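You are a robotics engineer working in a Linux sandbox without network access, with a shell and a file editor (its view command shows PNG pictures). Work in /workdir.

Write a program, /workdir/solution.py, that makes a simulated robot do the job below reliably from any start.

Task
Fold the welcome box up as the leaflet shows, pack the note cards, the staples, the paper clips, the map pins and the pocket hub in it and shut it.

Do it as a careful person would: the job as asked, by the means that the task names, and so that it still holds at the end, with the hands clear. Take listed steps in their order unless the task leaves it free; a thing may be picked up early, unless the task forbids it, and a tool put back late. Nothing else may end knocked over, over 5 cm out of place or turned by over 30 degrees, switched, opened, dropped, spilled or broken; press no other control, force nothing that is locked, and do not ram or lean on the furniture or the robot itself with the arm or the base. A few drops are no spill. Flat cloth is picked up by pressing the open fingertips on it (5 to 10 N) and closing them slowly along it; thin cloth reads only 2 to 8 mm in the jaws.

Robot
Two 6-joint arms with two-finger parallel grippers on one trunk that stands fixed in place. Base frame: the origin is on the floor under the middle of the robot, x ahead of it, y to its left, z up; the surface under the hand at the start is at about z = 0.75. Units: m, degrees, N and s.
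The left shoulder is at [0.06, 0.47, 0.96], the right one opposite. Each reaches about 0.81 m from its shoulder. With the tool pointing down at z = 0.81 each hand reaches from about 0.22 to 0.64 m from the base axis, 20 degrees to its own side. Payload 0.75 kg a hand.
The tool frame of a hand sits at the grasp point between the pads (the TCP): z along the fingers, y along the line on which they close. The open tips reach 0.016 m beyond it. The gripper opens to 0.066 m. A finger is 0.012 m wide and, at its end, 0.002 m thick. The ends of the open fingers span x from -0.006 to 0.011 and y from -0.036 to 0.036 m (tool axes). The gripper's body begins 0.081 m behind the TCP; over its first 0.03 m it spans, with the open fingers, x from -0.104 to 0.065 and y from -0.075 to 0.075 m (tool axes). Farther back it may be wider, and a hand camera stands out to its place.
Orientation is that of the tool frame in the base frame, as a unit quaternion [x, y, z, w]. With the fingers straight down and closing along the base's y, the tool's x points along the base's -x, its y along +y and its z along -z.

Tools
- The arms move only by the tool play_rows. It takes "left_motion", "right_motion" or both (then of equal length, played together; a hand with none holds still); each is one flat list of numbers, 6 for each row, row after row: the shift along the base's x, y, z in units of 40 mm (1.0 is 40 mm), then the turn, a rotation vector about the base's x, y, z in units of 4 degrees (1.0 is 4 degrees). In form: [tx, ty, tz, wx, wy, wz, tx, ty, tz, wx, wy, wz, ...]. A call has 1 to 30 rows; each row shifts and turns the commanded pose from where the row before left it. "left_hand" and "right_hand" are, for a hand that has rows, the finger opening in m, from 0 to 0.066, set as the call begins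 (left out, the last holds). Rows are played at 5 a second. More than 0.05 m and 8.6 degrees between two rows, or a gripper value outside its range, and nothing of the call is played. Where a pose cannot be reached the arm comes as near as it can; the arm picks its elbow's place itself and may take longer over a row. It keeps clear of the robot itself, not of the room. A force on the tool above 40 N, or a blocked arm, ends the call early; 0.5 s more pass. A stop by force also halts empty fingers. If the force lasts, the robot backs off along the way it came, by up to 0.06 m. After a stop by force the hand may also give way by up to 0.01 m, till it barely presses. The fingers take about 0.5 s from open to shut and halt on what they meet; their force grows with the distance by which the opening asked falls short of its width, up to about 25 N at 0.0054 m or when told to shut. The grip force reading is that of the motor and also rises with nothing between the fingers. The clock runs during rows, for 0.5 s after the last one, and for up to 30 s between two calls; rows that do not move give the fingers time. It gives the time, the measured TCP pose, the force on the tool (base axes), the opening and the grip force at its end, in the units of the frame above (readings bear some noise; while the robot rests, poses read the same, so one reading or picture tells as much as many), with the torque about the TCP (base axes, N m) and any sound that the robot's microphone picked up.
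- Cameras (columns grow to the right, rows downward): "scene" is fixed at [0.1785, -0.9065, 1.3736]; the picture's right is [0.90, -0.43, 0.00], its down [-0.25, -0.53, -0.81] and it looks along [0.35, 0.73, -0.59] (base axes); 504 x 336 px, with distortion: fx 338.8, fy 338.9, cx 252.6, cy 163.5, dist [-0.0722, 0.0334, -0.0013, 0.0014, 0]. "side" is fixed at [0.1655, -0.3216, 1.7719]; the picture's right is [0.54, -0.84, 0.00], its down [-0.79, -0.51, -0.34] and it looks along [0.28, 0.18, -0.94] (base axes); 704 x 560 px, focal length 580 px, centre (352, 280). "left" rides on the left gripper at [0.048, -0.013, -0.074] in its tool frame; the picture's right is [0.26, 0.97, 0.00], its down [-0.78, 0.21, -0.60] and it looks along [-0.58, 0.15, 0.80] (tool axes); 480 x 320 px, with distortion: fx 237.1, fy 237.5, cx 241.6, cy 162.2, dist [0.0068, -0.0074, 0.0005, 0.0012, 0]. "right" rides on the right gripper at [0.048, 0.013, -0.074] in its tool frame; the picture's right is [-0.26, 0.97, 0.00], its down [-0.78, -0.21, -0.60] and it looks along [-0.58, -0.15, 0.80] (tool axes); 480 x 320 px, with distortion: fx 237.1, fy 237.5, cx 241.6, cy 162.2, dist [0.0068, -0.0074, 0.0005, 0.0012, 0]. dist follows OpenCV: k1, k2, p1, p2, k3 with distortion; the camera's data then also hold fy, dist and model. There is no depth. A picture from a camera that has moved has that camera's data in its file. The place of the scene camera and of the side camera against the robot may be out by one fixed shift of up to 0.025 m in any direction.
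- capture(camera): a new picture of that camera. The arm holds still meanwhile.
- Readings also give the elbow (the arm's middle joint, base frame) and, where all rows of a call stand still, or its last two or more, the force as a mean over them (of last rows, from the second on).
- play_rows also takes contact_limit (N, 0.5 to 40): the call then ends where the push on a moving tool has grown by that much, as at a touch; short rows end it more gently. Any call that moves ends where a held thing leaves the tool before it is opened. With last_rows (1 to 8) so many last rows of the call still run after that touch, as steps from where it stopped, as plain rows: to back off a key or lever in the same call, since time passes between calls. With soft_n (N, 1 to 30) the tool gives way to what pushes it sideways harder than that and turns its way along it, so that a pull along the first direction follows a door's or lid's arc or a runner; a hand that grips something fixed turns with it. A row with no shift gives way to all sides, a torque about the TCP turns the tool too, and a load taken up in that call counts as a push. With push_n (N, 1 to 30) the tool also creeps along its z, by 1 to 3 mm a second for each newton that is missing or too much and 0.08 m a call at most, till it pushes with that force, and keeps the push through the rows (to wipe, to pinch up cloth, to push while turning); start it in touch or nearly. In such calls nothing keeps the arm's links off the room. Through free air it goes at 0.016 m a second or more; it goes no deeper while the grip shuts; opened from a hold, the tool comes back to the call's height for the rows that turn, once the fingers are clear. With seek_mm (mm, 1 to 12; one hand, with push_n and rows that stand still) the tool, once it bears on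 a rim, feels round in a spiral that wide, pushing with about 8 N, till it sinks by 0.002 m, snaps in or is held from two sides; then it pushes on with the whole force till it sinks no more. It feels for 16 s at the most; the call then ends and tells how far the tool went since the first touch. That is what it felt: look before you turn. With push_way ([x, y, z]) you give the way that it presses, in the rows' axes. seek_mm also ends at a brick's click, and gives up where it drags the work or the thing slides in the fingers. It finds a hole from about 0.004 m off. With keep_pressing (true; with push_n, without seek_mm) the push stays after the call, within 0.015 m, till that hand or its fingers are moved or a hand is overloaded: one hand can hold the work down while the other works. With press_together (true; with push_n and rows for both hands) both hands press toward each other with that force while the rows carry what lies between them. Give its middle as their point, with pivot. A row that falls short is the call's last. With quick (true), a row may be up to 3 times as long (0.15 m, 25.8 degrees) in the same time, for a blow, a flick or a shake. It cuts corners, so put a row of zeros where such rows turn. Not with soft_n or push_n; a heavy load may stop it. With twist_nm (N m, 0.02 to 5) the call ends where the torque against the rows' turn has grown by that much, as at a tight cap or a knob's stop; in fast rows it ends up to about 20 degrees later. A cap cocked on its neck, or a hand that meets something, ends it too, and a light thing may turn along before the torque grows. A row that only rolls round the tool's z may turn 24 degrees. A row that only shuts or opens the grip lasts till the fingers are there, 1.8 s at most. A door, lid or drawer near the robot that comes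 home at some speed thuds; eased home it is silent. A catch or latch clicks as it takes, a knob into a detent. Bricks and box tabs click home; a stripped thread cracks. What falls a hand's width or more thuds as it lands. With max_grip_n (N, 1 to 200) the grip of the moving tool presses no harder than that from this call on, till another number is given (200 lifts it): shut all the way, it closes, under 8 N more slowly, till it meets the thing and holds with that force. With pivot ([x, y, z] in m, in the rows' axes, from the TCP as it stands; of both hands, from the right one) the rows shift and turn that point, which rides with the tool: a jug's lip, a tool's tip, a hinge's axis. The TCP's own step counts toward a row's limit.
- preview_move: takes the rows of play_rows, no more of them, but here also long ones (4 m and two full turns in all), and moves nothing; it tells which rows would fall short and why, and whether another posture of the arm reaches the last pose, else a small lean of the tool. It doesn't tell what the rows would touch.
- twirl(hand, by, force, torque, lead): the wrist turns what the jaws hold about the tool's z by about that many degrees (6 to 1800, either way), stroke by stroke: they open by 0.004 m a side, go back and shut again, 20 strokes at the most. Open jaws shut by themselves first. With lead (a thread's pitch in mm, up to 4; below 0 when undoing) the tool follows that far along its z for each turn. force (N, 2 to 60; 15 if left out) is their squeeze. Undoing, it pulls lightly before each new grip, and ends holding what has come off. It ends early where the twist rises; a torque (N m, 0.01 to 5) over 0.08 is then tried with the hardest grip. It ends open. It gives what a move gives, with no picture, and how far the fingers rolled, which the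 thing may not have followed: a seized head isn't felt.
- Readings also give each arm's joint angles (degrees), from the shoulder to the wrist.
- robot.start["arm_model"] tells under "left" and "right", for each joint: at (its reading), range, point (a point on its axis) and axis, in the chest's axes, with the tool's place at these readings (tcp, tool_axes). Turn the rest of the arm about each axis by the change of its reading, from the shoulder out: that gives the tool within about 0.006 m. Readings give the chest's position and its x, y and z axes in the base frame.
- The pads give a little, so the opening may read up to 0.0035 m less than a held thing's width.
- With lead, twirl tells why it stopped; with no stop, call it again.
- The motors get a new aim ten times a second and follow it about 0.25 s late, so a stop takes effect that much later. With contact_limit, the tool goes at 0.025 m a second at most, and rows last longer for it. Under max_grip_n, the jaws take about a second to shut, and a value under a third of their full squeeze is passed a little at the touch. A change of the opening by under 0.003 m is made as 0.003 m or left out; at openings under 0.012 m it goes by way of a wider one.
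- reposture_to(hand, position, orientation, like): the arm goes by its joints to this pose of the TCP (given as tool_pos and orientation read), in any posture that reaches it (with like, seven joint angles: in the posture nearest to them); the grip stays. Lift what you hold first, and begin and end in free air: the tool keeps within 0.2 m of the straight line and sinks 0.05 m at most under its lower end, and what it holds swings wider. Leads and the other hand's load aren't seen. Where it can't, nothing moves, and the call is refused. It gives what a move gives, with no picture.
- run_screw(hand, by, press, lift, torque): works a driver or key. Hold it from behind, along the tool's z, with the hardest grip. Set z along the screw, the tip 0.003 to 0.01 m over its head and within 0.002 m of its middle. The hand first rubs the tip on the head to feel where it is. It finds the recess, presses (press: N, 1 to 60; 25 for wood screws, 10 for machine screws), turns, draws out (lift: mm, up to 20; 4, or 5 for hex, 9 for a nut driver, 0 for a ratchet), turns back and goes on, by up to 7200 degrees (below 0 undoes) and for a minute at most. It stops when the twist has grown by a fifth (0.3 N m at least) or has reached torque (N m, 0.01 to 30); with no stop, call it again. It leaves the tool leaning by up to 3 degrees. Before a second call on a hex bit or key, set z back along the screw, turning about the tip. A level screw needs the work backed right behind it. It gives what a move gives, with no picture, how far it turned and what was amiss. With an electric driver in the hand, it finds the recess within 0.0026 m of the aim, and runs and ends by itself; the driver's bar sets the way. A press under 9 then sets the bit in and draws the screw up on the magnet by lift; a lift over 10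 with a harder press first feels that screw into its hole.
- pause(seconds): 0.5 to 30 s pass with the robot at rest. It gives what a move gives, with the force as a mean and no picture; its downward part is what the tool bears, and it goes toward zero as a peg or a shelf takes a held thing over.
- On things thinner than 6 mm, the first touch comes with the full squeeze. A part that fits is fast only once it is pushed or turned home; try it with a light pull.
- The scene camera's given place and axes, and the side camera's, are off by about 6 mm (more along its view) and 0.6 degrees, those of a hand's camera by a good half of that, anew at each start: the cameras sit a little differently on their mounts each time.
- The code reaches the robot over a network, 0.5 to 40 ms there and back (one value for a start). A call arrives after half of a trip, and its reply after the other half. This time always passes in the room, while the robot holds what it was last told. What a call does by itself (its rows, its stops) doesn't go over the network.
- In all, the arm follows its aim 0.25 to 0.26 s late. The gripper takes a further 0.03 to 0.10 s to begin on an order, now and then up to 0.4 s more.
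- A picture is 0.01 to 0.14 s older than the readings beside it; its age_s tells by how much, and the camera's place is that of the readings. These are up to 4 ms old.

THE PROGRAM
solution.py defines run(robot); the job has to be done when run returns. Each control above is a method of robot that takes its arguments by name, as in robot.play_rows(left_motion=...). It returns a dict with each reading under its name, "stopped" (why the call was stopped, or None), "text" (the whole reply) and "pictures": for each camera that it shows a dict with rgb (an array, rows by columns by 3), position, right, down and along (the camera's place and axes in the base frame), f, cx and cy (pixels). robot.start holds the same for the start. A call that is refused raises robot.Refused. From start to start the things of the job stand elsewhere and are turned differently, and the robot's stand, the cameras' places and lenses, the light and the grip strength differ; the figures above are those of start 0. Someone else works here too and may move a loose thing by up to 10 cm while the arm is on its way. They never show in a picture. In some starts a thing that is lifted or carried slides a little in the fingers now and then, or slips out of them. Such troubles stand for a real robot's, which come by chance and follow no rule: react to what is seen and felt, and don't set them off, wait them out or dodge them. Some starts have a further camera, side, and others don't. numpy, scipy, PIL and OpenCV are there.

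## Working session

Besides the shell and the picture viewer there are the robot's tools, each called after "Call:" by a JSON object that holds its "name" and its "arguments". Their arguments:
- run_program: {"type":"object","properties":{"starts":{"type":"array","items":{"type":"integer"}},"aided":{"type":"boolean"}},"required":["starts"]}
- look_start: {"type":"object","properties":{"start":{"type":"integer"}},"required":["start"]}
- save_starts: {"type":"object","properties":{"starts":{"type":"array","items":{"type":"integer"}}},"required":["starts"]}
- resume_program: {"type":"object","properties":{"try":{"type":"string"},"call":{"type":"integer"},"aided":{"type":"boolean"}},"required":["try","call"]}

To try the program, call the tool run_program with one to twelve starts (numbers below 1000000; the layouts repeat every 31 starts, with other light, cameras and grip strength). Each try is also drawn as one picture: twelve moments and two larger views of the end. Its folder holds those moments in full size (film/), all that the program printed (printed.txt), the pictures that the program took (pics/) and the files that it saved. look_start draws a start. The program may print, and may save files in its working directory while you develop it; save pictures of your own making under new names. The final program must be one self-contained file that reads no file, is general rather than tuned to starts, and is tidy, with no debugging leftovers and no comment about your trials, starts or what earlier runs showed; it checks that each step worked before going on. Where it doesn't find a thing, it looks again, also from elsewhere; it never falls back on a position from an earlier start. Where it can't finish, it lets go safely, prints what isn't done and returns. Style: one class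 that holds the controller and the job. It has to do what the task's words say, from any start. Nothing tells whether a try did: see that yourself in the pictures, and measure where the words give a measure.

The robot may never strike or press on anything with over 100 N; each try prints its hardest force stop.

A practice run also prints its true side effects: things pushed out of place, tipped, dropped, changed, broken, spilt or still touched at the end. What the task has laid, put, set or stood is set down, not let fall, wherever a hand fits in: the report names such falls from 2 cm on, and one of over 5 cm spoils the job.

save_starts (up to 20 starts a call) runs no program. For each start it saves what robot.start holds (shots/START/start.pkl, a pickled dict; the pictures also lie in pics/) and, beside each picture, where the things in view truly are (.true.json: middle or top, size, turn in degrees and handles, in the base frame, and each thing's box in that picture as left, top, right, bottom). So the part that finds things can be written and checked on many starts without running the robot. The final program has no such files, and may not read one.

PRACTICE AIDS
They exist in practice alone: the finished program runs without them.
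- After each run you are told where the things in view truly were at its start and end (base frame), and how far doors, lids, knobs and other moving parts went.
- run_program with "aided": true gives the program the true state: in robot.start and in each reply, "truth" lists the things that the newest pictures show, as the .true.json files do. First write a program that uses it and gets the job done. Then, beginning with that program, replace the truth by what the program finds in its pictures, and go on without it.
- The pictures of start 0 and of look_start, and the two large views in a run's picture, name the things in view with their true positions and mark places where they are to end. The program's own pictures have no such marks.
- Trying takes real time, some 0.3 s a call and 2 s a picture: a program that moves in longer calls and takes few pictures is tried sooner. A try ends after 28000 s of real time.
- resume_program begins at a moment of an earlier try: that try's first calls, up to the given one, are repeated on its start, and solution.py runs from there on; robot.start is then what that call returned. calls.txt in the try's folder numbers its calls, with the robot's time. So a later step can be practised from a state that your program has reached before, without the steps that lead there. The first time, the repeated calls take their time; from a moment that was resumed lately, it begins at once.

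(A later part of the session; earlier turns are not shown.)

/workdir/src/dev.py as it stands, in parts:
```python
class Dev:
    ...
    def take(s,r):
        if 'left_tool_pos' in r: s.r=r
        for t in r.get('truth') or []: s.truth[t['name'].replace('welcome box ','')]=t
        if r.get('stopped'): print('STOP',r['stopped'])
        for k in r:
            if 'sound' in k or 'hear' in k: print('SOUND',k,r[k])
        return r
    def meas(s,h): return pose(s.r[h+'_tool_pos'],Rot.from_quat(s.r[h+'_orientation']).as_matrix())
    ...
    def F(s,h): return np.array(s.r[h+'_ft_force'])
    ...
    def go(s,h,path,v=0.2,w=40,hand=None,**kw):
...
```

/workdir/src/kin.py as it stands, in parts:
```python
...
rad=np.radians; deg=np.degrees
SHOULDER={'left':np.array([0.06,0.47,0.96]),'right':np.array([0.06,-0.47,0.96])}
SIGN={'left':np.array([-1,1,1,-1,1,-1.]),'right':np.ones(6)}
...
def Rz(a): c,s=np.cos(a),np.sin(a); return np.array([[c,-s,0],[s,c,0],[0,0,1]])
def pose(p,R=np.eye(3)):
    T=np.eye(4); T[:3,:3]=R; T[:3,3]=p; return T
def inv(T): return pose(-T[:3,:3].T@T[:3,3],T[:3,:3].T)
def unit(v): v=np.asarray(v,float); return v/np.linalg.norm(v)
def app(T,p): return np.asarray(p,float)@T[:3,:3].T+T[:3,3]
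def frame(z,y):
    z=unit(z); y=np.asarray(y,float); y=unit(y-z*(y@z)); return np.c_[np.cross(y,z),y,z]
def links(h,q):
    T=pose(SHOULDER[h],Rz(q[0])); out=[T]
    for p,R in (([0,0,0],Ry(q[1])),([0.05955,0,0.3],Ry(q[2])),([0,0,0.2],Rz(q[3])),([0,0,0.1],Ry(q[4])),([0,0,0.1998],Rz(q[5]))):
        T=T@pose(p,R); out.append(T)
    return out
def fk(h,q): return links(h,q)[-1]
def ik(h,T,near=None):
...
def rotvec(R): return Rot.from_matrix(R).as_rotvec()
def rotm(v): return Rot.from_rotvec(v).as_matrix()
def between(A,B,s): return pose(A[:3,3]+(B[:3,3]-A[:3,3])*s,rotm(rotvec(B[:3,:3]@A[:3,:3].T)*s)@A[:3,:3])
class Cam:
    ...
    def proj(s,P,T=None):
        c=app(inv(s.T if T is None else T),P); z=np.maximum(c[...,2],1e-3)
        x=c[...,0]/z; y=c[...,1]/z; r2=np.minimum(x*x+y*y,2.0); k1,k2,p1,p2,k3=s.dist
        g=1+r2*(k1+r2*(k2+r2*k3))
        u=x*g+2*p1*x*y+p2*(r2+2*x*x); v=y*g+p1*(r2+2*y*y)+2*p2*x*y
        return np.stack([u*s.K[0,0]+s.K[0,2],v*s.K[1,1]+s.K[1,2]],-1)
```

View /workdir/v/a.png

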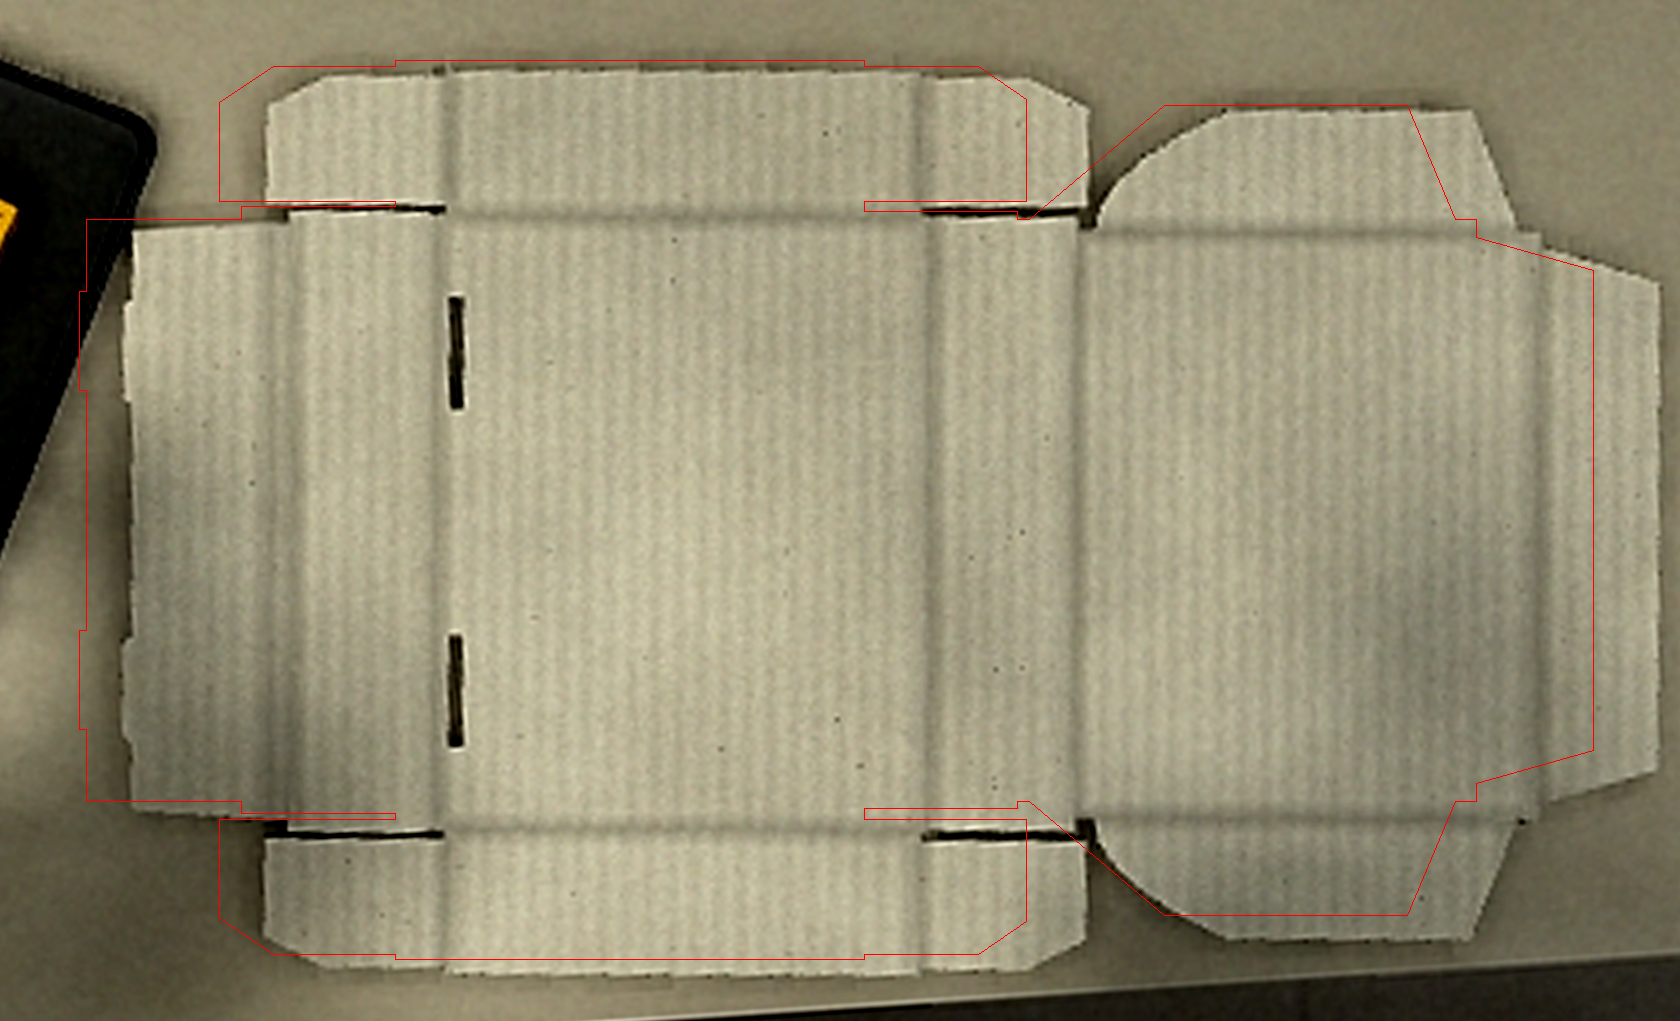

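```bash
cd /workdir; cat > src/flat.py <<'E'
from scipy.optimize import least_squares
TH=0.0028
HALF=[[(0,-0.1835),(0.039,-0.1835)],[(0.041,-0.1868),(0.072,-0.1868)],[(0.074,-0.1835),(0.0954,-0.1835),(0.0987,-0.141)],
 [(0.1045,-0.1395),(0.1374,-0.1395),(0.1475,-0.1187),(0.1475,-0.08)],[(0.149,-0.078),(0.149,0.078)],[(0.1475,0.08),(0.1475,0.113),(0.137,0.132),(0.112,0.132)],
 [(0.1087,0.139),(0.121,0.1494),(0.131,0.1643),(0.137,0.1785),(0.137,0.259),(0.098,0.274)],[(0.0918,0.2835),(0.08,0.321),(0,0.321)]]
DARK=[((0.039,-0.0765),(0.073,-0.0765),0.0047),((0.1034,-0.131),(0.1034,-0.081),0.0023),((0.1027,0.079),(0.1027,0.129),0.0036)]
CREASE=[((0.1015,-0.075),(0.1015,0.075)),((0,0.0816),(0.097,0.0816)),((0,0.1291),(0.093,0.1291)),((0,0.2823),(0.088,0.2823)),((0.0968,0.14),(0.0968,0.27)),((0.107,0.0782),(0.145,0.0782)),((0.107,-0.0782),(0.145,-0.0782)),((0,-0.0816),(0.034,-0.0816))]
def flat_segments(step=0.015):
    S=[]
    def add(a,b,kind,w,idx):
        a=np.array(a);b=np.array(b);n=max(1,int(round(np.linalg.norm(b-a)/step)))
        t=unit(b-a); nrm=np.array([t[1],-t[0]])
        for sg in (1,-1):
            m=np.array([sg,1])
            for i in range(n):
                S.append((*((a+(b-a)*i/n)*m),*((a+(b-a)*(i+1)/n)*m),*(nrm*m),kind,w,idx))
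    k=0
    for ch in HALF:
        for a,b in zip(ch,ch[1:]): add(a,b,0,0,k); k+=1
    for a,b,w in DARK: add(a,b,1,w,k); k+=1
    for a,b in CREASE: add(a,b,2,0.005,k); k+=1
    return np.array(S)
SEG=flat_segments()
def sample(img,uv):
    sh=uv.shape[:-1]; uv=uv.reshape(sh[0],-1,2).astype(np.float32)
    return cv2.remap(img,uv[...,0],uv[...,1],cv2.INTER_LINEAR,borderValue=np.nan).reshape(sh)
from scipy.ndimage import gaussian_filter1d as g1
def logimg(c,hand=True):
    g=c.rgb.astype(np.float32).mean(2); L=np.log(g+8)
    if hand:
        gb=cv2.GaussianBlur(g,(0,0),1.2)
        dark=(gb<0.3*np.percentile(gb,85)).astype(np.uint8)
        dark=cv2.morphologyEx(dark,cv2.MORPH_OPEN,np.ones((9,9),np.uint8))
        L[cv2.dilate(dark,np.ones((7,7),np.uint8))>0]=np.nan
    return L
def responses(c,L,T,B,rng):
    z=np.full((len(SEG),1),TH)
    A=app(B,np.c_[SEG[:,0:2],z]);E=app(B,np.c_[SEG[:,2:4],z]);M=(A+E)/2
    N=np.c_[SEG[:,4:6],0*z]@B[:3,:3].T
    view=T[:3,3]-M; view/=np.linalg.norm(view,axis=1)[:,None]
    face=(view*N).sum(1)
    dz=np.where(SEG[:,6]==0,np.where(face>0,-TH*0.5,0),np.where(SEG[:,6]==1,0,0))
    for X in (A,E,M): X[:,2]+=dz
    a=c.proj(A,T);e=c.proj(E,T);m=c.proj(M,T)
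    t=e-a;n=np.c_[t[:,1],-t[:,0]];n/=np.linalg.norm(n,axis=1)[:,None]+1e-9
    sc=((c.proj(M+N*0.001,T)-m)*n).sum(1); n*=np.sign(sc)[:,None]; sc=np.abs(sc)*1000
    o=np.arange(-rng-6,rng+6.01,0.5); s=np.linspace(-0.45,0.45,9)
    uv=m[:,None,None]+o[None,:,None,None]*n[:,None,None]+s[None,None,:,None]*t[:,None,None]
    p=sample(L,uv).mean(2)
    R=np.zeros_like(p)
    k=SEG[:,6]
    R[k==0]=-g1(p[k==0],1.6,axis=1,order=1,truncate=3)*8
    R[k==1]=g1(p[k==1],3,axis=1,order=2,truncate=3.5)*25
    R[k==2]=g1(p[k==2]-np.nanmean(L),4,axis=1,order=2,truncate=3)*60
    R[k==1]=g1(p[k==1]-np.nanmean(L),3,axis=1,order=2,truncate=3.5)*25
    R=R[:,12:-12]; o=o[12:-12]
    ok=np.isfinite(R[:,len(o)//2])&(app(inv(T),M)[:,2]>0.03)
    return M,m,n,o,np.nan_to_num(R),ok,face
def peaks(R,o,sig):
    pk=(R[:,1:-1]>R[:,:-2])&(R[:,1:-1]>=R[:,2:])&(R[:,:-2]!=0)&(R[:,2:]!=0)
    W=R[:,1:-1]*pk*np.exp(-0.5*(o[1:-1]/sig)**2)
    i=W.argmax(1)+1; j=np.arange(len(R)); a,b,c=R[j,i-1],R[j,i],R[j,i+1]
    return o[i]+0.25*(a-c)/np.minimum(a-2*b+c,-1e-9),np.where(W.max(1)>0,b,0)
def nudge(T,x): return pose(T[:3,3]+x[:3],rotm(x[3:])@T[:3,:3])
def fit_cam(c,B,T0=None,hand=True,search=True):
    L=logimg(c,hand); T0=c.T if T0 is None else T0; T=T0
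    if search:
        M,m,n,o,R,ok,_=responses(c,L,T,B,45)
        R=g1(np.clip(R,0,0.15),2,axis=1); best=-1
        g=np.arange(-32,32.1,1.5); D=np.stack(np.meshgrid(g,g),-1).reshape(-1,2); mc=m-[240,110]
        for ro in rad(np.arange(-7,7.1,1)):
          for sc in (-0.04,-0.02,0,0.02,0.04):
            off=D@n.T+((np.c_[-mc[:,1],mc[:,0]]*ro+mc*sc)*n).sum(1)
            v=R[np.arange(len(R)),np.clip(np.round((off-o[0])*2).astype(int),0,len(o)-1)].sum(1)
            if v.max()>best: best=v.max(); bo=off[v.argmax()]
        f=lambda x: np.r_[(((c.proj(M,nudge(T0,x))-m)*n).sum(1)-bo)[ok]/3,x[:3]/0.01,x[3:]/0.1]
        x=least_squares(f,np.zeros(6)).x; T=nudge(T0,x)
    else: x=np.zeros(6)
    for rng in (7,5,3,2.5):
        M,m,n,o,R,ok,face=responses(c,L,T,B,rng)
        d,st=peaks(R,o,rng*0.7); ok&=st>0.03
        w=np.minimum(st/0.1,1)*np.where(SEG[:,6]==2,0.7,1)*np.where((SEG[:,6]==0)&(face>0.1),0.4,1)
        for it in range(3):
            e=((c.proj(M,nudge(T0,x))-m)*n).sum(1)-d
            ww=w/np.sqrt(1+(e/(rng*0.25))**2)
            f=lambda x: np.r_[((((c.proj(M,nudge(T0,x))-m)*n).sum(1)-d)*ww)[ok]/0.5,x[:3]/0.015,x[3:]/0.1]
            x=least_squares(f,x,method='lm').x
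        T=nudge(T0,x)
    e=((c.proj(M,T)-m)*n).sum(1)-d; ok&=np.abs(e)<1.5
    return T,dict(P=app(inv(B),M)[ok],uv=(m+n*d[:,None])[ok],n=n[ok],w=w[ok],e=e[ok],seg=SEG[ok],face=face[ok])
def draw(c,T,B,z=1):
    im=cv2.resize(c.rgb,None,fx=z,fy=z,interpolation=cv2.INTER_CUBIC).copy()
    for s in SEG:
        P=app(B,[[s[0],s[1],TH],[s[2],s[3],TH]])
        if app(inv(T),P)[:,2].min()<0.03: continue
        p=(((c.proj(P,T)+0.5)*z-0.5)*16).astype(int)
        cv2.line(im,tuple(map(int,p[0])),tuple(map(int,(p[0]+p[1])//2)),(255,0,0),1,cv2.LINE_AA,4)
    return im
E
cat > t1.py <<'E'
exec(open('src/kin.py').read()); exec(open('src/flat.py').read())
PIV={'right side':(0.1015,0),'left side':(-0.1015,0),'front wall':(0,-0.0816),'back wall':(0,0.0816),'inner wall':(0,-0.1364),'lid flap':(0,0.2823),'lid':(0,0.1291),'wall top':(0,-0.1295)}
def truebox(tr):
    a=[(0,0)];b=[tr['welcome box']['centre'][:2]]
    for k,v in PIV.items():
        if k in tr: a.append(v);b.append(tr[k]['pivot'][:2])
    a=np.array(a)@[1,1j];b=np.array(b)@[1,1j]
    yaw=np.angle(((b-b.mean())*np.conj(a-a.mean())).sum()); c=b.mean()-a.mean()*np.exp(1j*yaw)
    return pose([c.real,c.imag,0.75],Rz(yaw))
import sys
for run in sys.argv[1:]:
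    L=pickle.load(open(f'runs/{run}/log.pkl','rb')); B=truebox(L[-1]['truth']); ims=[];out=[]
    for e in L:
        if e['tag']!='blank': continue
        c=Cam(e['pic']); T,o=fit_cam(c,B); h=e['cam']
        M=pose(e['r'][h+'_tool_pos'],Rot.from_quat(e['r'][h+'_orientation']).as_matrix())
        q=rad(np.array(e['r'][h+'_joint angles'])[[0,1,3,4,5,6]])*SIGN[h]
        tip=app(T@inv(c.T)@M,[0,0,0.016])-app(M,[0,0,0.016])
        if len(out)%4==0: print(h,len(o['e']),o['e'].std().round(2),'dcam',((T[:3,3]-c.T[:3,3])*1000).round(1),'rot(tool)',deg(M[:3,:3].T@rotvec(T[:3,:3]@c.T[:3,:3].T)).round(1),'tip',(tip*1000).round(1),deg(q).round(0))
        ims.append(draw(c,T,B)); out.append(dict(h=h,q=q,M=M,T=T,C=c.T,o=o,r=e['r'],pic={k:v for k,v in e['pic'].items()},B=B))
    pickle.dump(out,open(f'v/cal_{run}.pkl','wb'))
ims=ims[::4][:12]
cv2.imwrite('v/a.png',np.vstack([np.hstack(ims[i:i+4]) for i in (0,4,8)])[...,::-1])
E
time python3 t1.py 005_start20 005_start29
```

```text
right 61 0.43 dcam [-1.5  2.2 -2.2] rot(tool) [ 0.6  0.3 -2.3] tip [-2.1  3.  -2.3] [ 24.  15. 108.   7.  52. -18.]
right 42 0.43 dcam [-1.1  3.9 -4.1] rot(tool) [ 0.4 -1.5 -1.5] tip [ 1.1  1.8 -4.5] [21. 44. 67. 33. 82. 70.]
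right 38 0.4 dcam [ 2.3  0.3 -0.8] rot(tool) [-2.  -0.  -1.3] tip [ 3.1 -3.9 -0.4] [  28.   53.   44.   -7.   94. -166.]
right 97 0.36 dcam [ 1.   2.8 -1.4] rot(tool) [ 0.3 -0.4 -2.6] tip [ 1.7  4.2 -0.1] [ 44. -12. 125.  -5.  37.  47.]
right 62 0.34 dcam [ 0.9  3.7 -3.4] rot(tool) [ 0.4  0.9 -1.2] tip [-0.4  3.7 -3.8] [  4.  42.  47.  30. 105. -18.]
right 78 0.41 dcam [ 0.8  1.5 -0.9] rot(tool) [ 0.2 -0.9 -2.5] tip [ 0.2  4.2 -0.5] [ 63.  10. 123. -48.  45.  46.]
right 92 0.28 dcam [-1.4  3.1 -1.9] rot(tool) [-0.4  1.2 -2.4] tip [-3.4  2.3 -4.2] [ 10. -35. 138.  11.  50. -80.]
right 51 0.45 dcam [0.6 2.5 0.3] rot(tool) [ 0.8  0.4 -1.5] tip [0.5 2.1 0.3] [ 57.  41.  62. -26.  93. -17.]
right 44 0.47 dcam [-3.2 -0.2 -0.3] rot(tool) [ 0.1  1.3 -1.6] tip [-3.5 -2.3 -1.2] [ 40.  51.  46.  -4.  84. -75.]
left 74 0.39 dcam [ 6.3 20.5  5.4] rot(tool) [ 4.7  1.9 -5.6] tip [ 4.1 24.2  1.6] [-63.  36.  53.  11.  76.  25.]
left 89 0.42 dcam [21.4 20.5 -1. ] rot(tool) [ 1.9 -4.6 -6.7] tip [14.3 20.2 -1.6] [-63.  58.  40.  29.  50. 126.]
left 104 0.4 dcam [14.1 20.6 -0.2] rot(tool) [ 1.8 -4.4 -6.8] tip [ 8.4 17.8  2.6] [-49.  39.  61.   2.  52. 123.]
left 92 0.4 dcam [18.3 20.9 -0.2] rot(tool) [ 2.  -4.4 -7. ] tip [11.9 19.1  1.4] [-56.  42.  63.  13.  47. 123.]
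left 94 0.42 dcam [ 6.1 14.8 11.5] rot(tool) [ 2.9  3.3 -6. ] tip [ 0.4 16.4  7. ] [-48.  41.  57. -32.  62.   0.]
right 78 0.31 dcam [0.2 1.8 0.8] rot(tool) [ 1.3 -0.3 -1. ] tip [1.4 2.1 1.5] [ 63.  37.  55. -27. 117.   0.]
right 46 0.24 dcam [1.1 3.7 0. ] rot(tool) [ 1.5  0.1 -1.7] tip [1.9 3.8 0.5] [ 65.  26.  88. -25.  83.  -1.]
right 78 0.32 dcam [1.2 0.8 0.3] rot(tool) [-0.1 -1.  -2.3] tip [3.7 1.5 1.9] [61.  6. 96. -8. 63. 94.]
right 47 0.44 dcam [-2.8  1.5 -2.2] rot(tool) [ 0.2  0.2 -3.1] tip [-0.8  2.2 -1.2] [ 38.   2. 131.  35.  16.  69.]
right 78 0.24 dcam [ 3.3 -0.5  0.5] rot(tool) [ 0.  -0.3 -2.7] tip [3.9 1.5 1.8] [ 55. -20. 132. -13.  40.  63.]
right 88 0.34 dcam [-0.5  1.2  0.8] rot(tool) [-0.6 -1.3 -2.1] tip [2.6 2.2 2.7] [ 65.  26.  78. -21.  77. 105.]
right 84 0.3 dcam [-1.6  1.7  1.6] rot(tool) [-1.7 -0.1 -1.4] tip [1.8 0.3 2.9] [ 60.  37.  63. -25. 101. 169.]
right 36 0.43 dcam [-3.8  2.7 -3.3] rot(tool) [ 0.5 -2.2 -3.1] tip [ 0.5  0.4 -2.3] [27. 30. 86. 17. 66. 70.]
right 62 0.36 dcam [2.  2.6 0.5] rot(tool) [ 0.5  1.2 -1.6] tip [1.5 1.  0.2] [ 36.  29.  76.  -7.  90. -53.]
left 72 0.4 dcam [-1.2  6.   2.2] rot(tool) [ 0.4 -0.6 -2.3] tip [0.  5.6 2.8] [-58.  47.  44.   3.  78.  36.]
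left 118 0.41 dcam [-2.6  3.3  4.1] rot(tool) [ 0.8  0.1 -2.3] tip [-2.4  4.1  3.7] [-63.  40.  47.  -3.  83.  -6.]
left 59 0.49 dcam [4.  0.6 5.1] rot(tool) [-0.4 -0.6 -2.2] tip [ 1.9 -1.1  4.6] [-84.  59.  46.  50.  62. 116.]
left 94 0.3 dcam [2.5 2.1 7.6] rot(tool) [ 0.8 -0.6 -2.1] tip [2.2 1.4 7.8] [-87.  49.  33.  39.  93.  62.]
left 59 0.31 dcam [-3.1  3.3  3.1] rot(tool) [ 0.8  0.2 -2.6] tip [-2.7  4.4  2.6] [-64.  45.  64.  10.  54. -12.]
real	0m28.666s
user	0m55.920s
sys	0m0.586s
```

View /workdir/v/a.png

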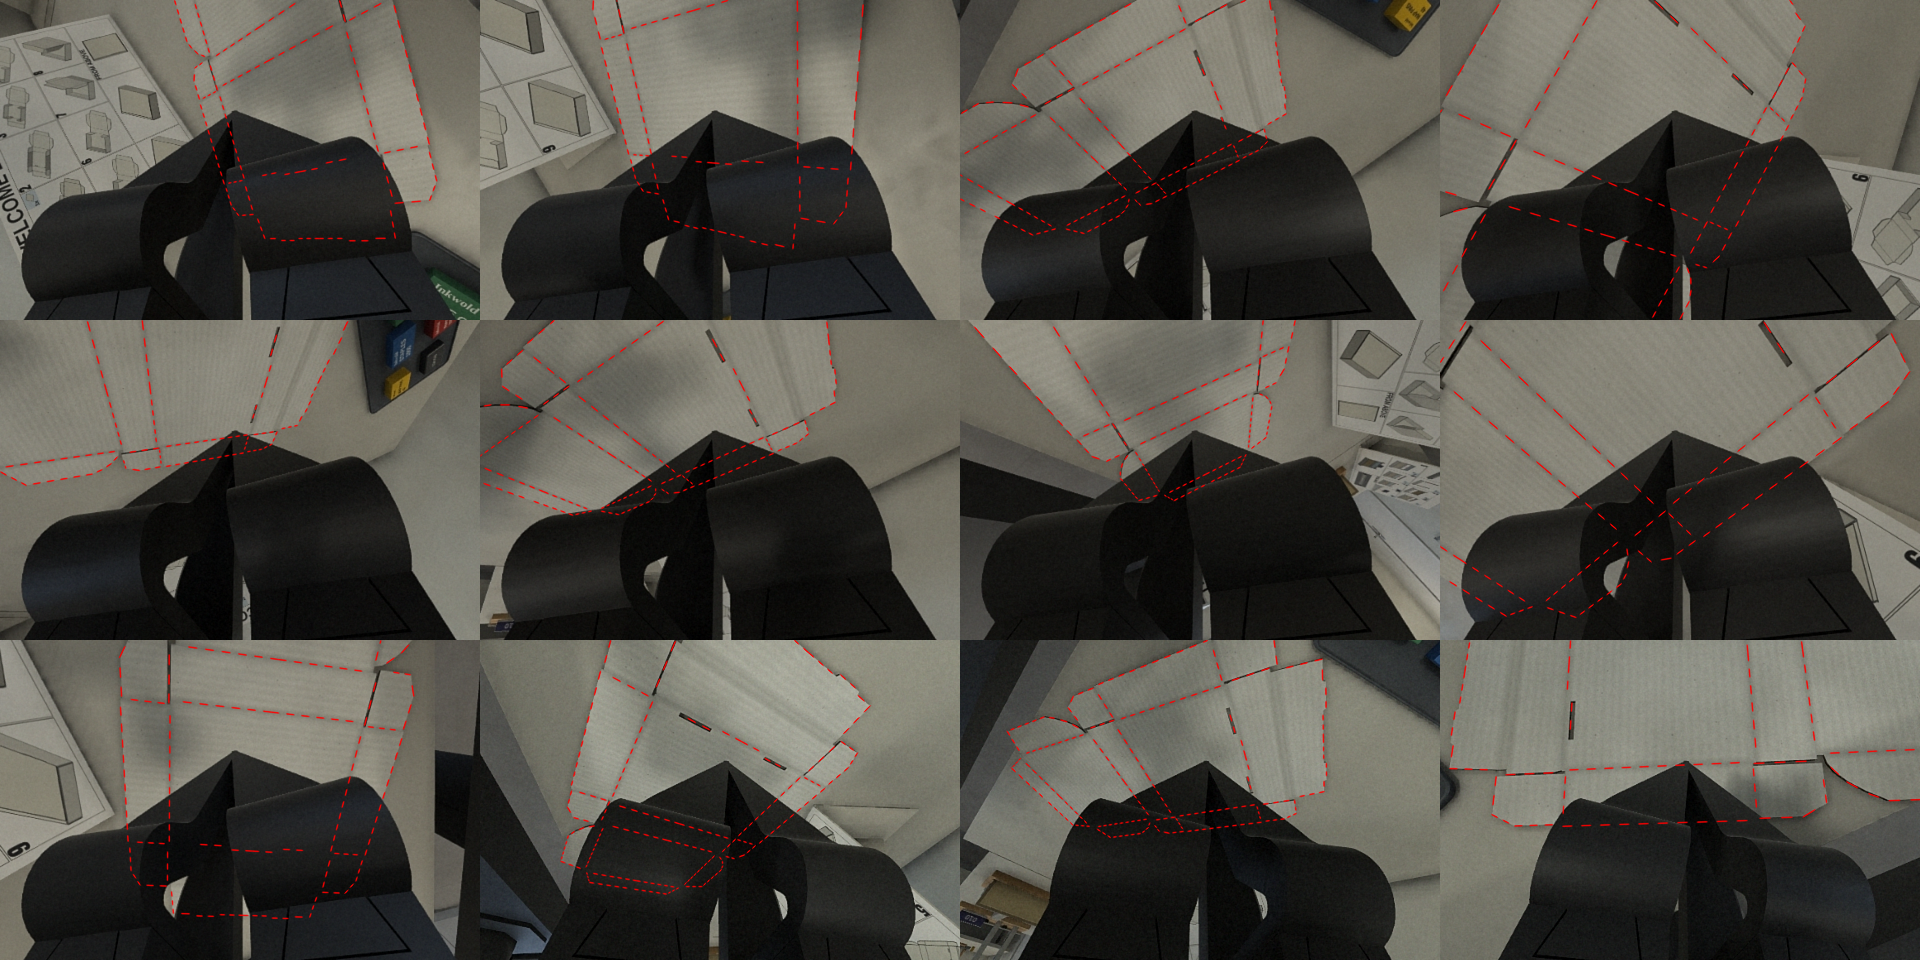

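```bash
cd /workdir; cat > t2.py <<'E'
exec(open('src/kin.py').read()); exec(open('src/flat.py').read())
import sys
AX=[2,1,1,2,1,2]
MASS=[(1,0.79,[0.02,0,0.22]),(2,0.32,[0,0,0.105]),(3,0.41,[0,0.0,0.05]),(4,0.12,[0,0,0.047]),(5,0.6,[-0.012,0,-0.11])]
def torques(h,q):
    L=links(h,q); t=np.zeros(6)
    for i,m,c in MASS:
        p=app(L[i],c)
        for j in range(i+1): t[j]+=np.cross(p-L[j][:3,3],[0,0,-9.81*m])@L[j][:3,AX[j]]
    return t
for run in ['005_start20','005_start29']:
  D=pickle.load(open(f'v/cal_{run}.pkl','rb'))
  for h in ['right','left']:
    E=[e for e in D if e['h']==h and len(e['o']['e'])>25]
    for e in E: e['c']=Cam(e['pic']); e['tau']=torques(h,e['q']); e['X']=inv(fk(h,e['q']))@e['C']; e['P']=app(e['B'],e['o']['P'])
    print(run,h,'fk-vs-read',np.mean([inv(fk(h,e['q']))@e['M'] for e in E],0)[:3,3]*1000,np.std([inv(fk(h,e['q']))@e['M'] for e in E],0)[:3,3]*1000)
    for name,use in [('off',[0]),('off+sag',[0,1]),('off+play',[0,2]),('off+sag+play',[0,1,2]),('all+scale',[0,1,2,3])]:
        def res(x,split=False):
            out=[]
            P=np.zeros((4,6)); P[use]=x[6:].reshape(-1,6)
            for e in E:
                q=e['q']+P[0]+P[1]*e['tau']/[1,3,2,.5,.5,.1]+P[2]*np.tanh(e['tau']/[1,.1,.1,.03,.03,.01])+P[3]*e['q']
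                T=fk(h,q)@e['X']@pose(x[:3],rotm(x[3:6])); o=e['o']
                out.append(((e['c'].proj(e['P'],T)-o['uv'])*o['n']).sum(1)*o['w'])
            if split: return out
            return np.r_[np.concatenate(out),x[:3]/0.003,x[3:6]/0.006,x[6:]/0.03]
        r=least_squares(res,np.zeros(6+6*len(use)),method='lm')
        print(' ',name,'rms',np.concatenate(res(r.x,1)).std().round(2),'cam',(r.x[:3]*1000).round(1),deg(r.x[3:6]).round(2),*deg(r.x[6:]).round(2).reshape(-1,6))
    print(np.array([x.std() for x in res(r.x,1)]).round(1))
E
OMP_NUM_THREADS=1 python3 t2.py
```

```text
005_start20 right fk-vs-read [-0.0804  0.0444 -0.0892] [0.2769 0.2314 0.2454]
  off rms 0.57 cam [ 3.1 -1.1  1.5] [0.05 0.36 0.2 ] [ 0.44 -0.03 -0.02 -1.37  0.13 -1.  ]
  off+sag rms 0.53 cam [ 3.2 -0.9  0.9] [0.02 0.36 0.2 ] [ 0.45  0.38 -0.21 -1.37  0.24 -0.97] [ 0.   -0.08 -0.03 -0.11  0.06  0.04]
  off+play rms 0.55 cam [ 3.  -0.9  1.4] [0.07 0.38 0.21] [ 0.44  0.01 -0.04 -1.37  0.17 -0.99] [ 0.    0.01 -0.04 -0.02  0.04  0.04]
  off+sag+play rms 0.53 cam [ 3.1 -0.9  0.9] [0.03 0.36 0.19] [ 0.45  0.19 -0.12 -1.37  0.24 -0.96] [ 0.   -0.08 -0.02 -0.08  0.02  0.1 ] [ 0.    0.19 -0.12 -0.01  0.01 -0.02]
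  all+scale rms 0.5 cam [ 3.3 -0.4 -0.1] [0.02 0.35 0.19] [ 0.63  0.29 -0.1  -1.39  0.24 -0.94] [ 0.   -0.06  0.02 -0.08 -0.03  0.07] [ 0.    0.29 -0.1   0.01  0.   -0.01] [-0.29 -0.16 -0.1  -0.02 -0.05 -0.03]
[0.3 0.4 0.4 0.4 0.4 0.3 0.3 0.3 0.4 0.4 0.3 2.6 0.4 0.4 0.3 0.4 0.4 0.5 0.3 0.3 0.4 0.4 0.4 0.3 0.2 0.4 0.4 0.3 0.8 0.3 0.3 0.3 0.5 0.3 0.6 0.4]
005_start20 left fk-vs-read [ 0.0093 -0.0168  0.0696] [0.3772 0.332  0.2957]
  off rms 2.36 cam [ 1.6 -5.6 -0.8] [-0.31  0.18  0.26] [ 1.95 -1.1   0.94 -3.43  3.29 -2.6 ]
  off+sag rms 2.35 cam [ 1.3 -4.1 -2.6] [-0.2   0.26  0.32] [ 1.97 -0.19  0.44 -3.46  3.78 -2.66] [ 0.   -0.17  0.01 -0.09 -0.75  1.21]
  off+play rms 2.36 cam [ 1.4 -5.1 -0.7] [-0.21  0.22  0.27] [ 1.96 -0.54  0.43 -3.43  1.67 -2.7 ] [ 0.   -0.54  0.43  0.02  1.68  0.26]
  off+sag+play rms 2.35 cam [ 1.3 -4.1 -2.9] [-0.21  0.26  0.33] [ 1.97 -0.07  0.15 -3.46  1.87 -2.59] [ 0.   -0.18  0.09 -0.12 -0.76  2.54] [ 0.   -0.07  0.15 -0.01  1.89 -0.38]
  all+scale rms 2.33 cam [ 1.6 -4.3 -2.5] [-0.21  0.2   0.31] [ 2.1   0.34 -0.97 -3.37  1.79 -2.51] [ 0.   -0.8   1.07 -0.79 -0.64  2.4 ] [ 0.    0.34 -0.97 -0.11  1.8  -0.2 ] [ 0.15  1.14  0.38 -0.98  0.29 -0.12]
[0.8 0.4 0.6 0.6 2.7 0.5 0.8 1.  0.8 0.7 1.2 1.  0.6 4.9 9.6 0.8 1.2 1.2 0.5]
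005_start29 right fk-vs-read [-0.0348 -0.0742 -0.0437] [0.2593 0.2225 0.2512]
  off rms 0.42 cam [0.6 0.8 1. ] [0.07 0.17 0.04] [ 0.63  0.11 -0.25 -1.46  0.15 -1.07]
  off+sag rms 0.36 cam [0.8 0.7 0.9] [0.04 0.15 0.02] [ 0.63  0.39 -0.3  -1.46  0.23 -1.05] [ 0.   -0.09 -0.05 -0.03  0.04 -0.09]
  off+play rms 0.4 cam [0.7 0.9 0.9] [0.09 0.16 0.04] [ 0.62  0.16 -0.14 -1.45  0.17 -1.08] [ 0.   -0.02 -0.14 -0.03  0.03  0.01]
  off+sag+play rms 0.35 cam [0.8 0.8 1. ] [0.06 0.15 0.04] [ 0.63  0.34 -0.19 -1.45  0.22 -1.06] [ 0.   -0.11 -0.    0.04  0.09  0.19] [ 0.    0.08 -0.19 -0.03 -0.02 -0.08]
  all+scale rms 0.34 cam [0.8 0.8 0.5] [0.05 0.15 0.05] [ 0.72  0.3  -0.09 -1.46  0.34 -1.07] [ 0.    0.01 -0.02 -0.08 -0.02  0.26] [ 0.    0.05 -0.09 -0.03 -0.01 -0.09] [-0.12 -0.34 -0.11 -0.17 -0.12 -0.02]
[0.3 0.4 0.4 0.3 0.2 0.2 0.4 0.2 0.2 0.2 0.4 0.4 0.3 0.3 0.3 0.4 0.3 0.4 0.3 0.3 0.3 0.3 0.5 0.3 0.2 0.3 0.3 0.4 0.5 0.3 0.4 0.5 0.4 0.3 0.2 0.3]
005_start29 left fk-vs-read [-0.1175  0.0197 -0.0687] [0.2897 0.3256 0.3555]
  off rms 0.38 cam [ 0.3 -1.6 -5.3] [0.22 0.12 0.03] [ 0.29 -0.29  0.37 -0.76 -0.44 -1.85]
  off+sag rms 0.37 cam [ 0.3 -1.8 -4.8] [0.23 0.13 0.03] [ 0.29 -0.58  0.29 -0.76 -0.45 -1.83] [ 0.    0.06  0.13  0.07 -0.06 -0.11]
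  off+play rms 0.38 cam [ 0.3 -1.6 -5.2] [0.22 0.12 0.02] [ 0.29 -0.15  0.19 -0.76 -0.4  -1.84] [ 0.   -0.15  0.19  0.01 -0.04 -0.01]
  off+sag+play rms 0.36 cam [ 0.3 -1.9 -4.8] [0.23 0.13 0.03] [ 0.28 -0.29  0.12 -0.75 -0.41 -1.84] [ 0.    0.06  0.15  0.12 -0.05 -0.52] [ 0.   -0.29  0.12 -0.02 -0.04  0.1 ]
  all+scale rms 0.34 cam [ 0.3 -2.  -4.3] [0.22 0.13 0.02] [ 0.46 -0.13 -0.13 -0.77 -0.5  -1.82] [ 0.   -0.2   0.39  0.13  0.15 -0.77] [ 0.   -0.13 -0.13 -0.01 -0.22  0.15] [0.15 0.42 0.12 0.08 0.2  0.01]
[0.3 0.4 0.5 0.3 0.3 0.3 0.4 0.4 0.3 0.4 0.3 0.3 0.3 0.4 0.3 0.4 0.3 0.3 0.4 0.3]
```

```bash
cd /workdir
cat > t3.py <<'E'
exec(open('src/kin.py').read())
s=open('t2.py').read(); exec(s[s.index('AX='):s.index('for run')])
for run in ['005_start20','005_start29']:
  L=pickle.load(open(f'runs/{run}/log.pkl','rb'))
  for h in ['right','left']:
    prev=None;X=[]
    for e in L:
        if e['cam']!=h: continue
        q=rad(np.array(e['r'][h+'_joint angles'])[[0,1,3,4,5,6]])*SIGN[h]
        qc=ik(h,e['cmd'][h],q)
        if prev is not None:
            v=qc-ik(h,between(prev,e['cmd'][h],0.95),q)
            X.append(np.r_[deg(q-qc),np.tanh(deg(v)/0.3),torques(h,q),1000*(e['r'][h+'_tool_pos']-e['cmd'][h][:3,3])])
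        prev=e['cmd'][h]
    X=np.array(X); print(run,h)
    for j in range(6):
        A=np.c_[np.ones(len(X)),X[:,6+j],X[:,12+j]]; c=np.linalg.lstsq(A,X[:,j],rcond=1e-6)[0]
        print('  j',j,c.round(2),'res',(X[:,j]-A@c).std().round(2))
    if run.endswith('20'): print(X[:12][:,[0,1,2,3,4,5,6,7,8,13,14,18,19,20]].round(1))
E
python3 t3.py
```

```text
005_start20 right
  j 0 [-0.13 -0.14  0.  ] res 0.41
  j 1 [-0.97 -0.52  0.29] res 0.99
  j 2 [-0.71  0.26  0.08] res 1.62
  j 3 [0.34 0.07 1.1 ] res 1.2
  j 4 [ 1.18  0.25 -2.15] res 1.3
  j 5 [-0.59 -0.32  7.24] res 1.17
[[-0.4 -0.6 -0.   1.1  1.  -0.8 -1.   1.   0.8  5.5  3.  -1.8 -0.2  4.9]
 [-0.5  2.5 -4.5  0.1  3.  -2.2  1.   1.  -1.   8.9  3.2  0.  -2.3 -2.5]
 [-0.8  0.7 -0.2  1.4  0.3 -1.9  0.9 -1.   1.   7.1  3.1  0.1 -4.  -6.9]
 [-0.5  0.2 -0.   1.   0.9 -1.  -1.  -0.8  1.   4.3  2.9 -0.5 -0.8 -0.5]
 [-0.3 -0.9  1.9 -0.8 -0.8 -0.2 -0.2  1.  -1.   8.   3.1 -2.4 -6.9 -2.2]
 [-0.1  0.   0.8 -0.3 -0.5 -0.5  1.  -1.   0.8  5.4  3.4  0.6 -1.5 -3.8]
 [ 0.6  0.4  0.3 -0.9  0.3  1.  -0.8 -0.1  0.6  5.5  3.5 -2.1 -0.3 -4.6]
 [-0.2  0.5 -0.6 -0.1  2.5  0.4 -1.   1.  -1.   4.3  3.4 -5.7 -0.3 -1.4]
 [-0.1  1.7 -2.2 -0.5  3.1  0.2  1.   1.  -1.   8.6  3.3 -2.8 -4.9 -3.7]
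 [-0.6  0.5 -1.5  4.3  2.1 -4.9  1.  -1.   1.   3.7  3.2  0.2 -2.9 -1. ]
 [-0.6  0.1 -0.3  1.4  2.  -2.  -1.   0.9 -1.   4.5  3.4 -5.2 -2.3 -0.8]
 [-0.7  0.3 -0.6  1.4  2.7 -1.2  0.9  1.  -0.5  5.6  3.  -3.7 -7.1 -0.7]]
005_start20 left
  j 0 [ 0.08 -0.18  0.  ] res 0.31
  j 1 [-2.75 -0.47  0.53] res 1.06
  j 2 [ 9.14  1.27 -3.05] res 1.67
  j 3 [-0.54 -0.21  0.13] res 0.94
  j 4 [  5.56   1.21 -10.8 ] res 1.52
  j 5 [ 0.68 -0.45  3.96] res 0.84
[[  0.7   0.7  -1.3  -1.6   2.1   1.1  -0.5   1.   -1.    8.    3.7   0.9   3.9  -1.1]
 [ -0.5   1.3  -2.5   0.    3.1   0.2   0.7   0.9   0.9   9.1   3.5  -2.5   0.4  -1.2]
 [ -0.1   5.5  -6.9  -0.    5.7   1.5   0.9  -1.   -1.    8.4   3.6   1.4  -3.2 -22.3]
 [  0.1   3.2  -3.3  -1.5   4.    2.1  -0.4  -0.4   1.    7.7   3.7   3.5  -0.6 -19.3]
 [  0.1   2.4  -3.9  -1.4   4.1   1.7  -0.    1.   -1.    9.3   3.7   1.7   3.4  -8.7]
 [  0.1   1.5   0.5  -1.2  -0.2   1.4   0.9  -1.    1.    9.1   3.6  -4.2   2.9 -20.9]
 [ -0.6   1.6   0.1   1.5   0.1  -0.7   0.8  -1.    1.    8.6   3.7  -2.8  -0.2 -20.3]
 [  0.4   1.1   1.   -1.5  -0.8   0.9  -0.8  -0.8   1.    7.7   3.5  -0.4   4.2 -17.1]
 [ -0.2   1.4  -2.2  -0.    4.   -0.1   0.9  -0.1  -0.2   8.2   3.6  -3.6   2.3  -6.3]
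 [  0.3   1.3  -1.6  -1.    2.9   1.1   0.5  -0.2   0.9   8.3   3.6  -2.6   1.9  -6.5]
 [ -0.1   2.6  -4.5   0.7   5.2  -1.1   0.4   0.9  -1.    8.7   3.6  -2.9   2.9  -7.3]
 [ -0.2   2.   -0.9   0.3   2.5  -0.4  -1.    0.3   1.    8.1   3.5  -1.7   4.8 -18.8]]
005_start29 right
  j 0 [-0.25  0.04  0.  ] res 0.67
  j 1 [-1.37 -0.57  0.2 ] res 0.88
  j 2 [ 5.02 -0.48 -1.62] res 1.27
  j 3 [0.44 0.15 2.4 ] res 1.48
  j 4 [1.66 0.21 0.89] res 1.45
  j 5 [-0.64 -0.12 21.54] res 1.57
005_start29 left
  j 0 [-0.29 -0.12  0.  ] res 0.32
  j 1 [-5.   -0.82  0.8 ] res 0.83
  j 2 [ 8.06  0.55 -2.62] res 1.73
  j 3 [-0.18 -0.15  0.52] res 0.63
  j 4 [ 2.2   0.13 -1.79] res 1.08
  j 5 [-1.02 -0.38 11.33] res 0.89
```

```bash
cd /workdir; cat > src/e3.py <<'E'
def run(robot):
    d=Dev(robot); t0=time.time(); h='right'
    R0=Rz(rad(40))@frame([0,0,-1],[0,1,0]); u=np.array([np.cos(rad(40)),np.sin(rad(40)),0]); v=np.array([-u[1],u[0],0]); W=np.array([u,v,[0,0,1]])
    S=SHOULDER[h]*[1,1,0]; out=[]
    def rep(tag):
        M=d.meas(h);C=d.cmd[h]
        out.append(f"{tag:22s} {(W@(M[:3,3]-C[:3,3])*1000).round(1)} {deg(W@rotvec(M[:3,:3]@C[:3,:3].T)).round(1)} F{(W@d.F(h)).round(1)} dq{deg(d.q(h)-ik(h,C,d.q(h))).round(1)}")
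    def P(r,t=0,z=0.85,R=np.eye(3)): return pose(S+u*r+v*t+[0,0,z],R@R0)
    for tag,T in [('r.4',P(.4)),('r.45',P(.45)),('r.5',P(.5)),('r.55',P(.55)),('r.5',P(.5)),('r.4',P(.4)),('r.3',P(.3)),('r.4',P(.4)),('t+',P(.4,.05)),('t-',P(.4)),('z+',P(.4,0,.9)),('z-',P(.4)),('z-',P(.4,0,.8)),('z+',P(.4)),
        ('yaw+',P(.4,R=Rz(.6))),('yaw-',P(.4)),('pitch+',P(.4,R=rotm(v*.6))),('pitch-',P(.4)),('pitch-',P(.4,R=rotm(-v*.6))),('pitch+',P(.4)),('roll+',P(.4,R=rotm(u*.6))),('roll-',P(.4))]:
        d.go(h,T,v=0.08,w=25); rep(tag)
        if tag in('r.45','z-','pitch+','t+'):
            d.take(robot.pause(seconds=1)); rep('   +1s')
            d.go(h,[T]*10); rep('   +10 rows')
    for k in range(12):
        d.go(h,P(.4,0,.85+0.002*(k+1 if k<6 else 11-k))); rep('small z')
    print(time.time()-t0)
    open('out.txt','w').write('\n'.join(out))
E
cat src/kin.py src/dev.py src/e3.py > solution.py
```

```text
(no output)
```

Call:
{"name": "run_program", "arguments": {"starts": [29]}}

```text
start 29: the program ran to its end; ended at 72 s after 46 calls; force stops 0; side effects: none; picture: runs/006_start29/film.png
truly, at the start (base frame, m): welcome box middle [0.407, -0.18, 0.751], turned 160.0 degrees; note cards middle [0.367, 0.118, 0.763], turned 119.0 degrees; welcome box inside top [0.406, -0.181, 0.753], turned 160.0 degrees; staples middle [0.456, 0.13, 0.762], turned -156.0 degrees; paper clips middle [0.426, 0.189, 0.764], turned -151.0 degrees; map pins middle [0.545, 0.169, 0.764], turned -158.0 degrees; pocket hub middle [0.514, 0.229, 0.762], turned -152.0 degrees; welcome box right front ear middle [0.326, -0.036, 0.751], turned to -0.0 degrees (shut 90.0, open 0.0); welcome box right side middle [0.289, -0.137, 0.751], turned to 0.0 degrees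 (shut 90.0, open 0.0); welcome box right back ear middle [0.253, -0.235, 0.751], turned to 0.0 degrees (shut 90.0, open 0.0); welcome box front wall middle [0.443, -0.08, 0.751], turned to -0.0 degrees (shut 90.0, open 0.0); goods tray middle [0.455, 0.161, 0.754], turned 116.0 degrees; welcome box wall top middle [0.452, -0.055, 0.751], turned to -0.0 degrees (shut 90.0, open 0.0); welcome box inner wall middle [0.462, -0.029, 0.751], turned to -0.0 degrees (shut 90.0, open 0.0); welcome box back wall middle [0.37, -0.279, 0.751], turned to -0.0 degrees (shut 90.0, open 0.0); welcome box right lid wing middle [0.226, -0.337, 0.751], turned to 0.0 degrees (shut 90.0, open 0.0)
truly, at the end (base frame, m): welcome box middle [0.407, -0.18, 0.751], turned 160.0 degrees; note cards middle [0.367, 0.118, 0.763], turned 119.0 degrees; welcome box inside top [0.406, -0.181, 0.753], turned 160.0 degrees; staples middle [0.456, 0.13, 0.762], turned -156.0 degrees; paper clips middle [0.426, 0.189, 0.764], turned -151.0 degrees; map pins middle [0.545, 0.169, 0.764], turned -158.0 degrees; pocket hub middle [0.514, 0.229, 0.762], turned -152.0 degrees; welcome box back wall middle [0.37, -0.279, 0.751], turned to -0.0 degrees (shut 90.0, open 0.0); welcome box right side middle [0.289, -0.137, 0.751], turned to 0.0 degrees (shut 90.0, open 0.0); welcome box right back ear middle [0.253, -0.235, 0.751], turned to 0.0 degrees (shut 90.0, open 0.0); welcome box front wall middle [0.443, -0.08, 0.751], turned to -0.0 degrees (shut 90.0, open 0.0); welcome box left side middle [0.525, -0.223, 0.751], turned to 0.0 degrees (shut 90.0, open 0.0); welcome box lid middle [0.336, -0.373, 0.751], turned to 0.0 degrees (shut 90.0, open 0.0); welcome box left back ear middle [0.488, -0.322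, 0.751], turned to 0.0 degrees (shut 90.0, open 0.0); welcome box wall top middle [0.452, -0.055, 0.751], turned to -0.0 degrees (shut 90.0, open 0.0); welcome box right front ear middle [0.326, -0.036, 0.751], turned to -0.0 degrees (shut 90.0, open 0.0)
truly, parts that move: welcome box right front ear turns from 90 (shut) to 0 (open) degrees: -0 at the start, -0 to -0 on the way, -0 at the end; welcome box right side turns from 90 (shut) to 0 (open) degrees: 0 at the start, 0 to 0 on the way, 0 at the end; welcome box right back ear turns from 90 (shut) to 0 (open) degrees: 0 at the start, 0 to 0 on the way, 0 at the end; welcome box front wall turns from 90 (shut) to 0 (open) degrees: -0 at the start, -0 to -0 on the way, -0 at the end; welcome box wall top turns from 90 (shut) to 0 (open) degrees: -0 at the start, -0 to -0 on the way, -0 at the end; welcome box inner wall turns from 90 (shut) to 0 (open) degrees: -0 at the start, -0 to -0 on the way, -0 at the end; welcome box back wall turns from 90 (shut) to 0 (open) degrees: -0 at the start, -0 to -0 on the way, -0 at the end; welcome box right lid wing turns from 90 (shut) to 0 (open) degrees: 0 at the start, 0 to 0 on the way, 0 at the end
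41.60732412338257
```

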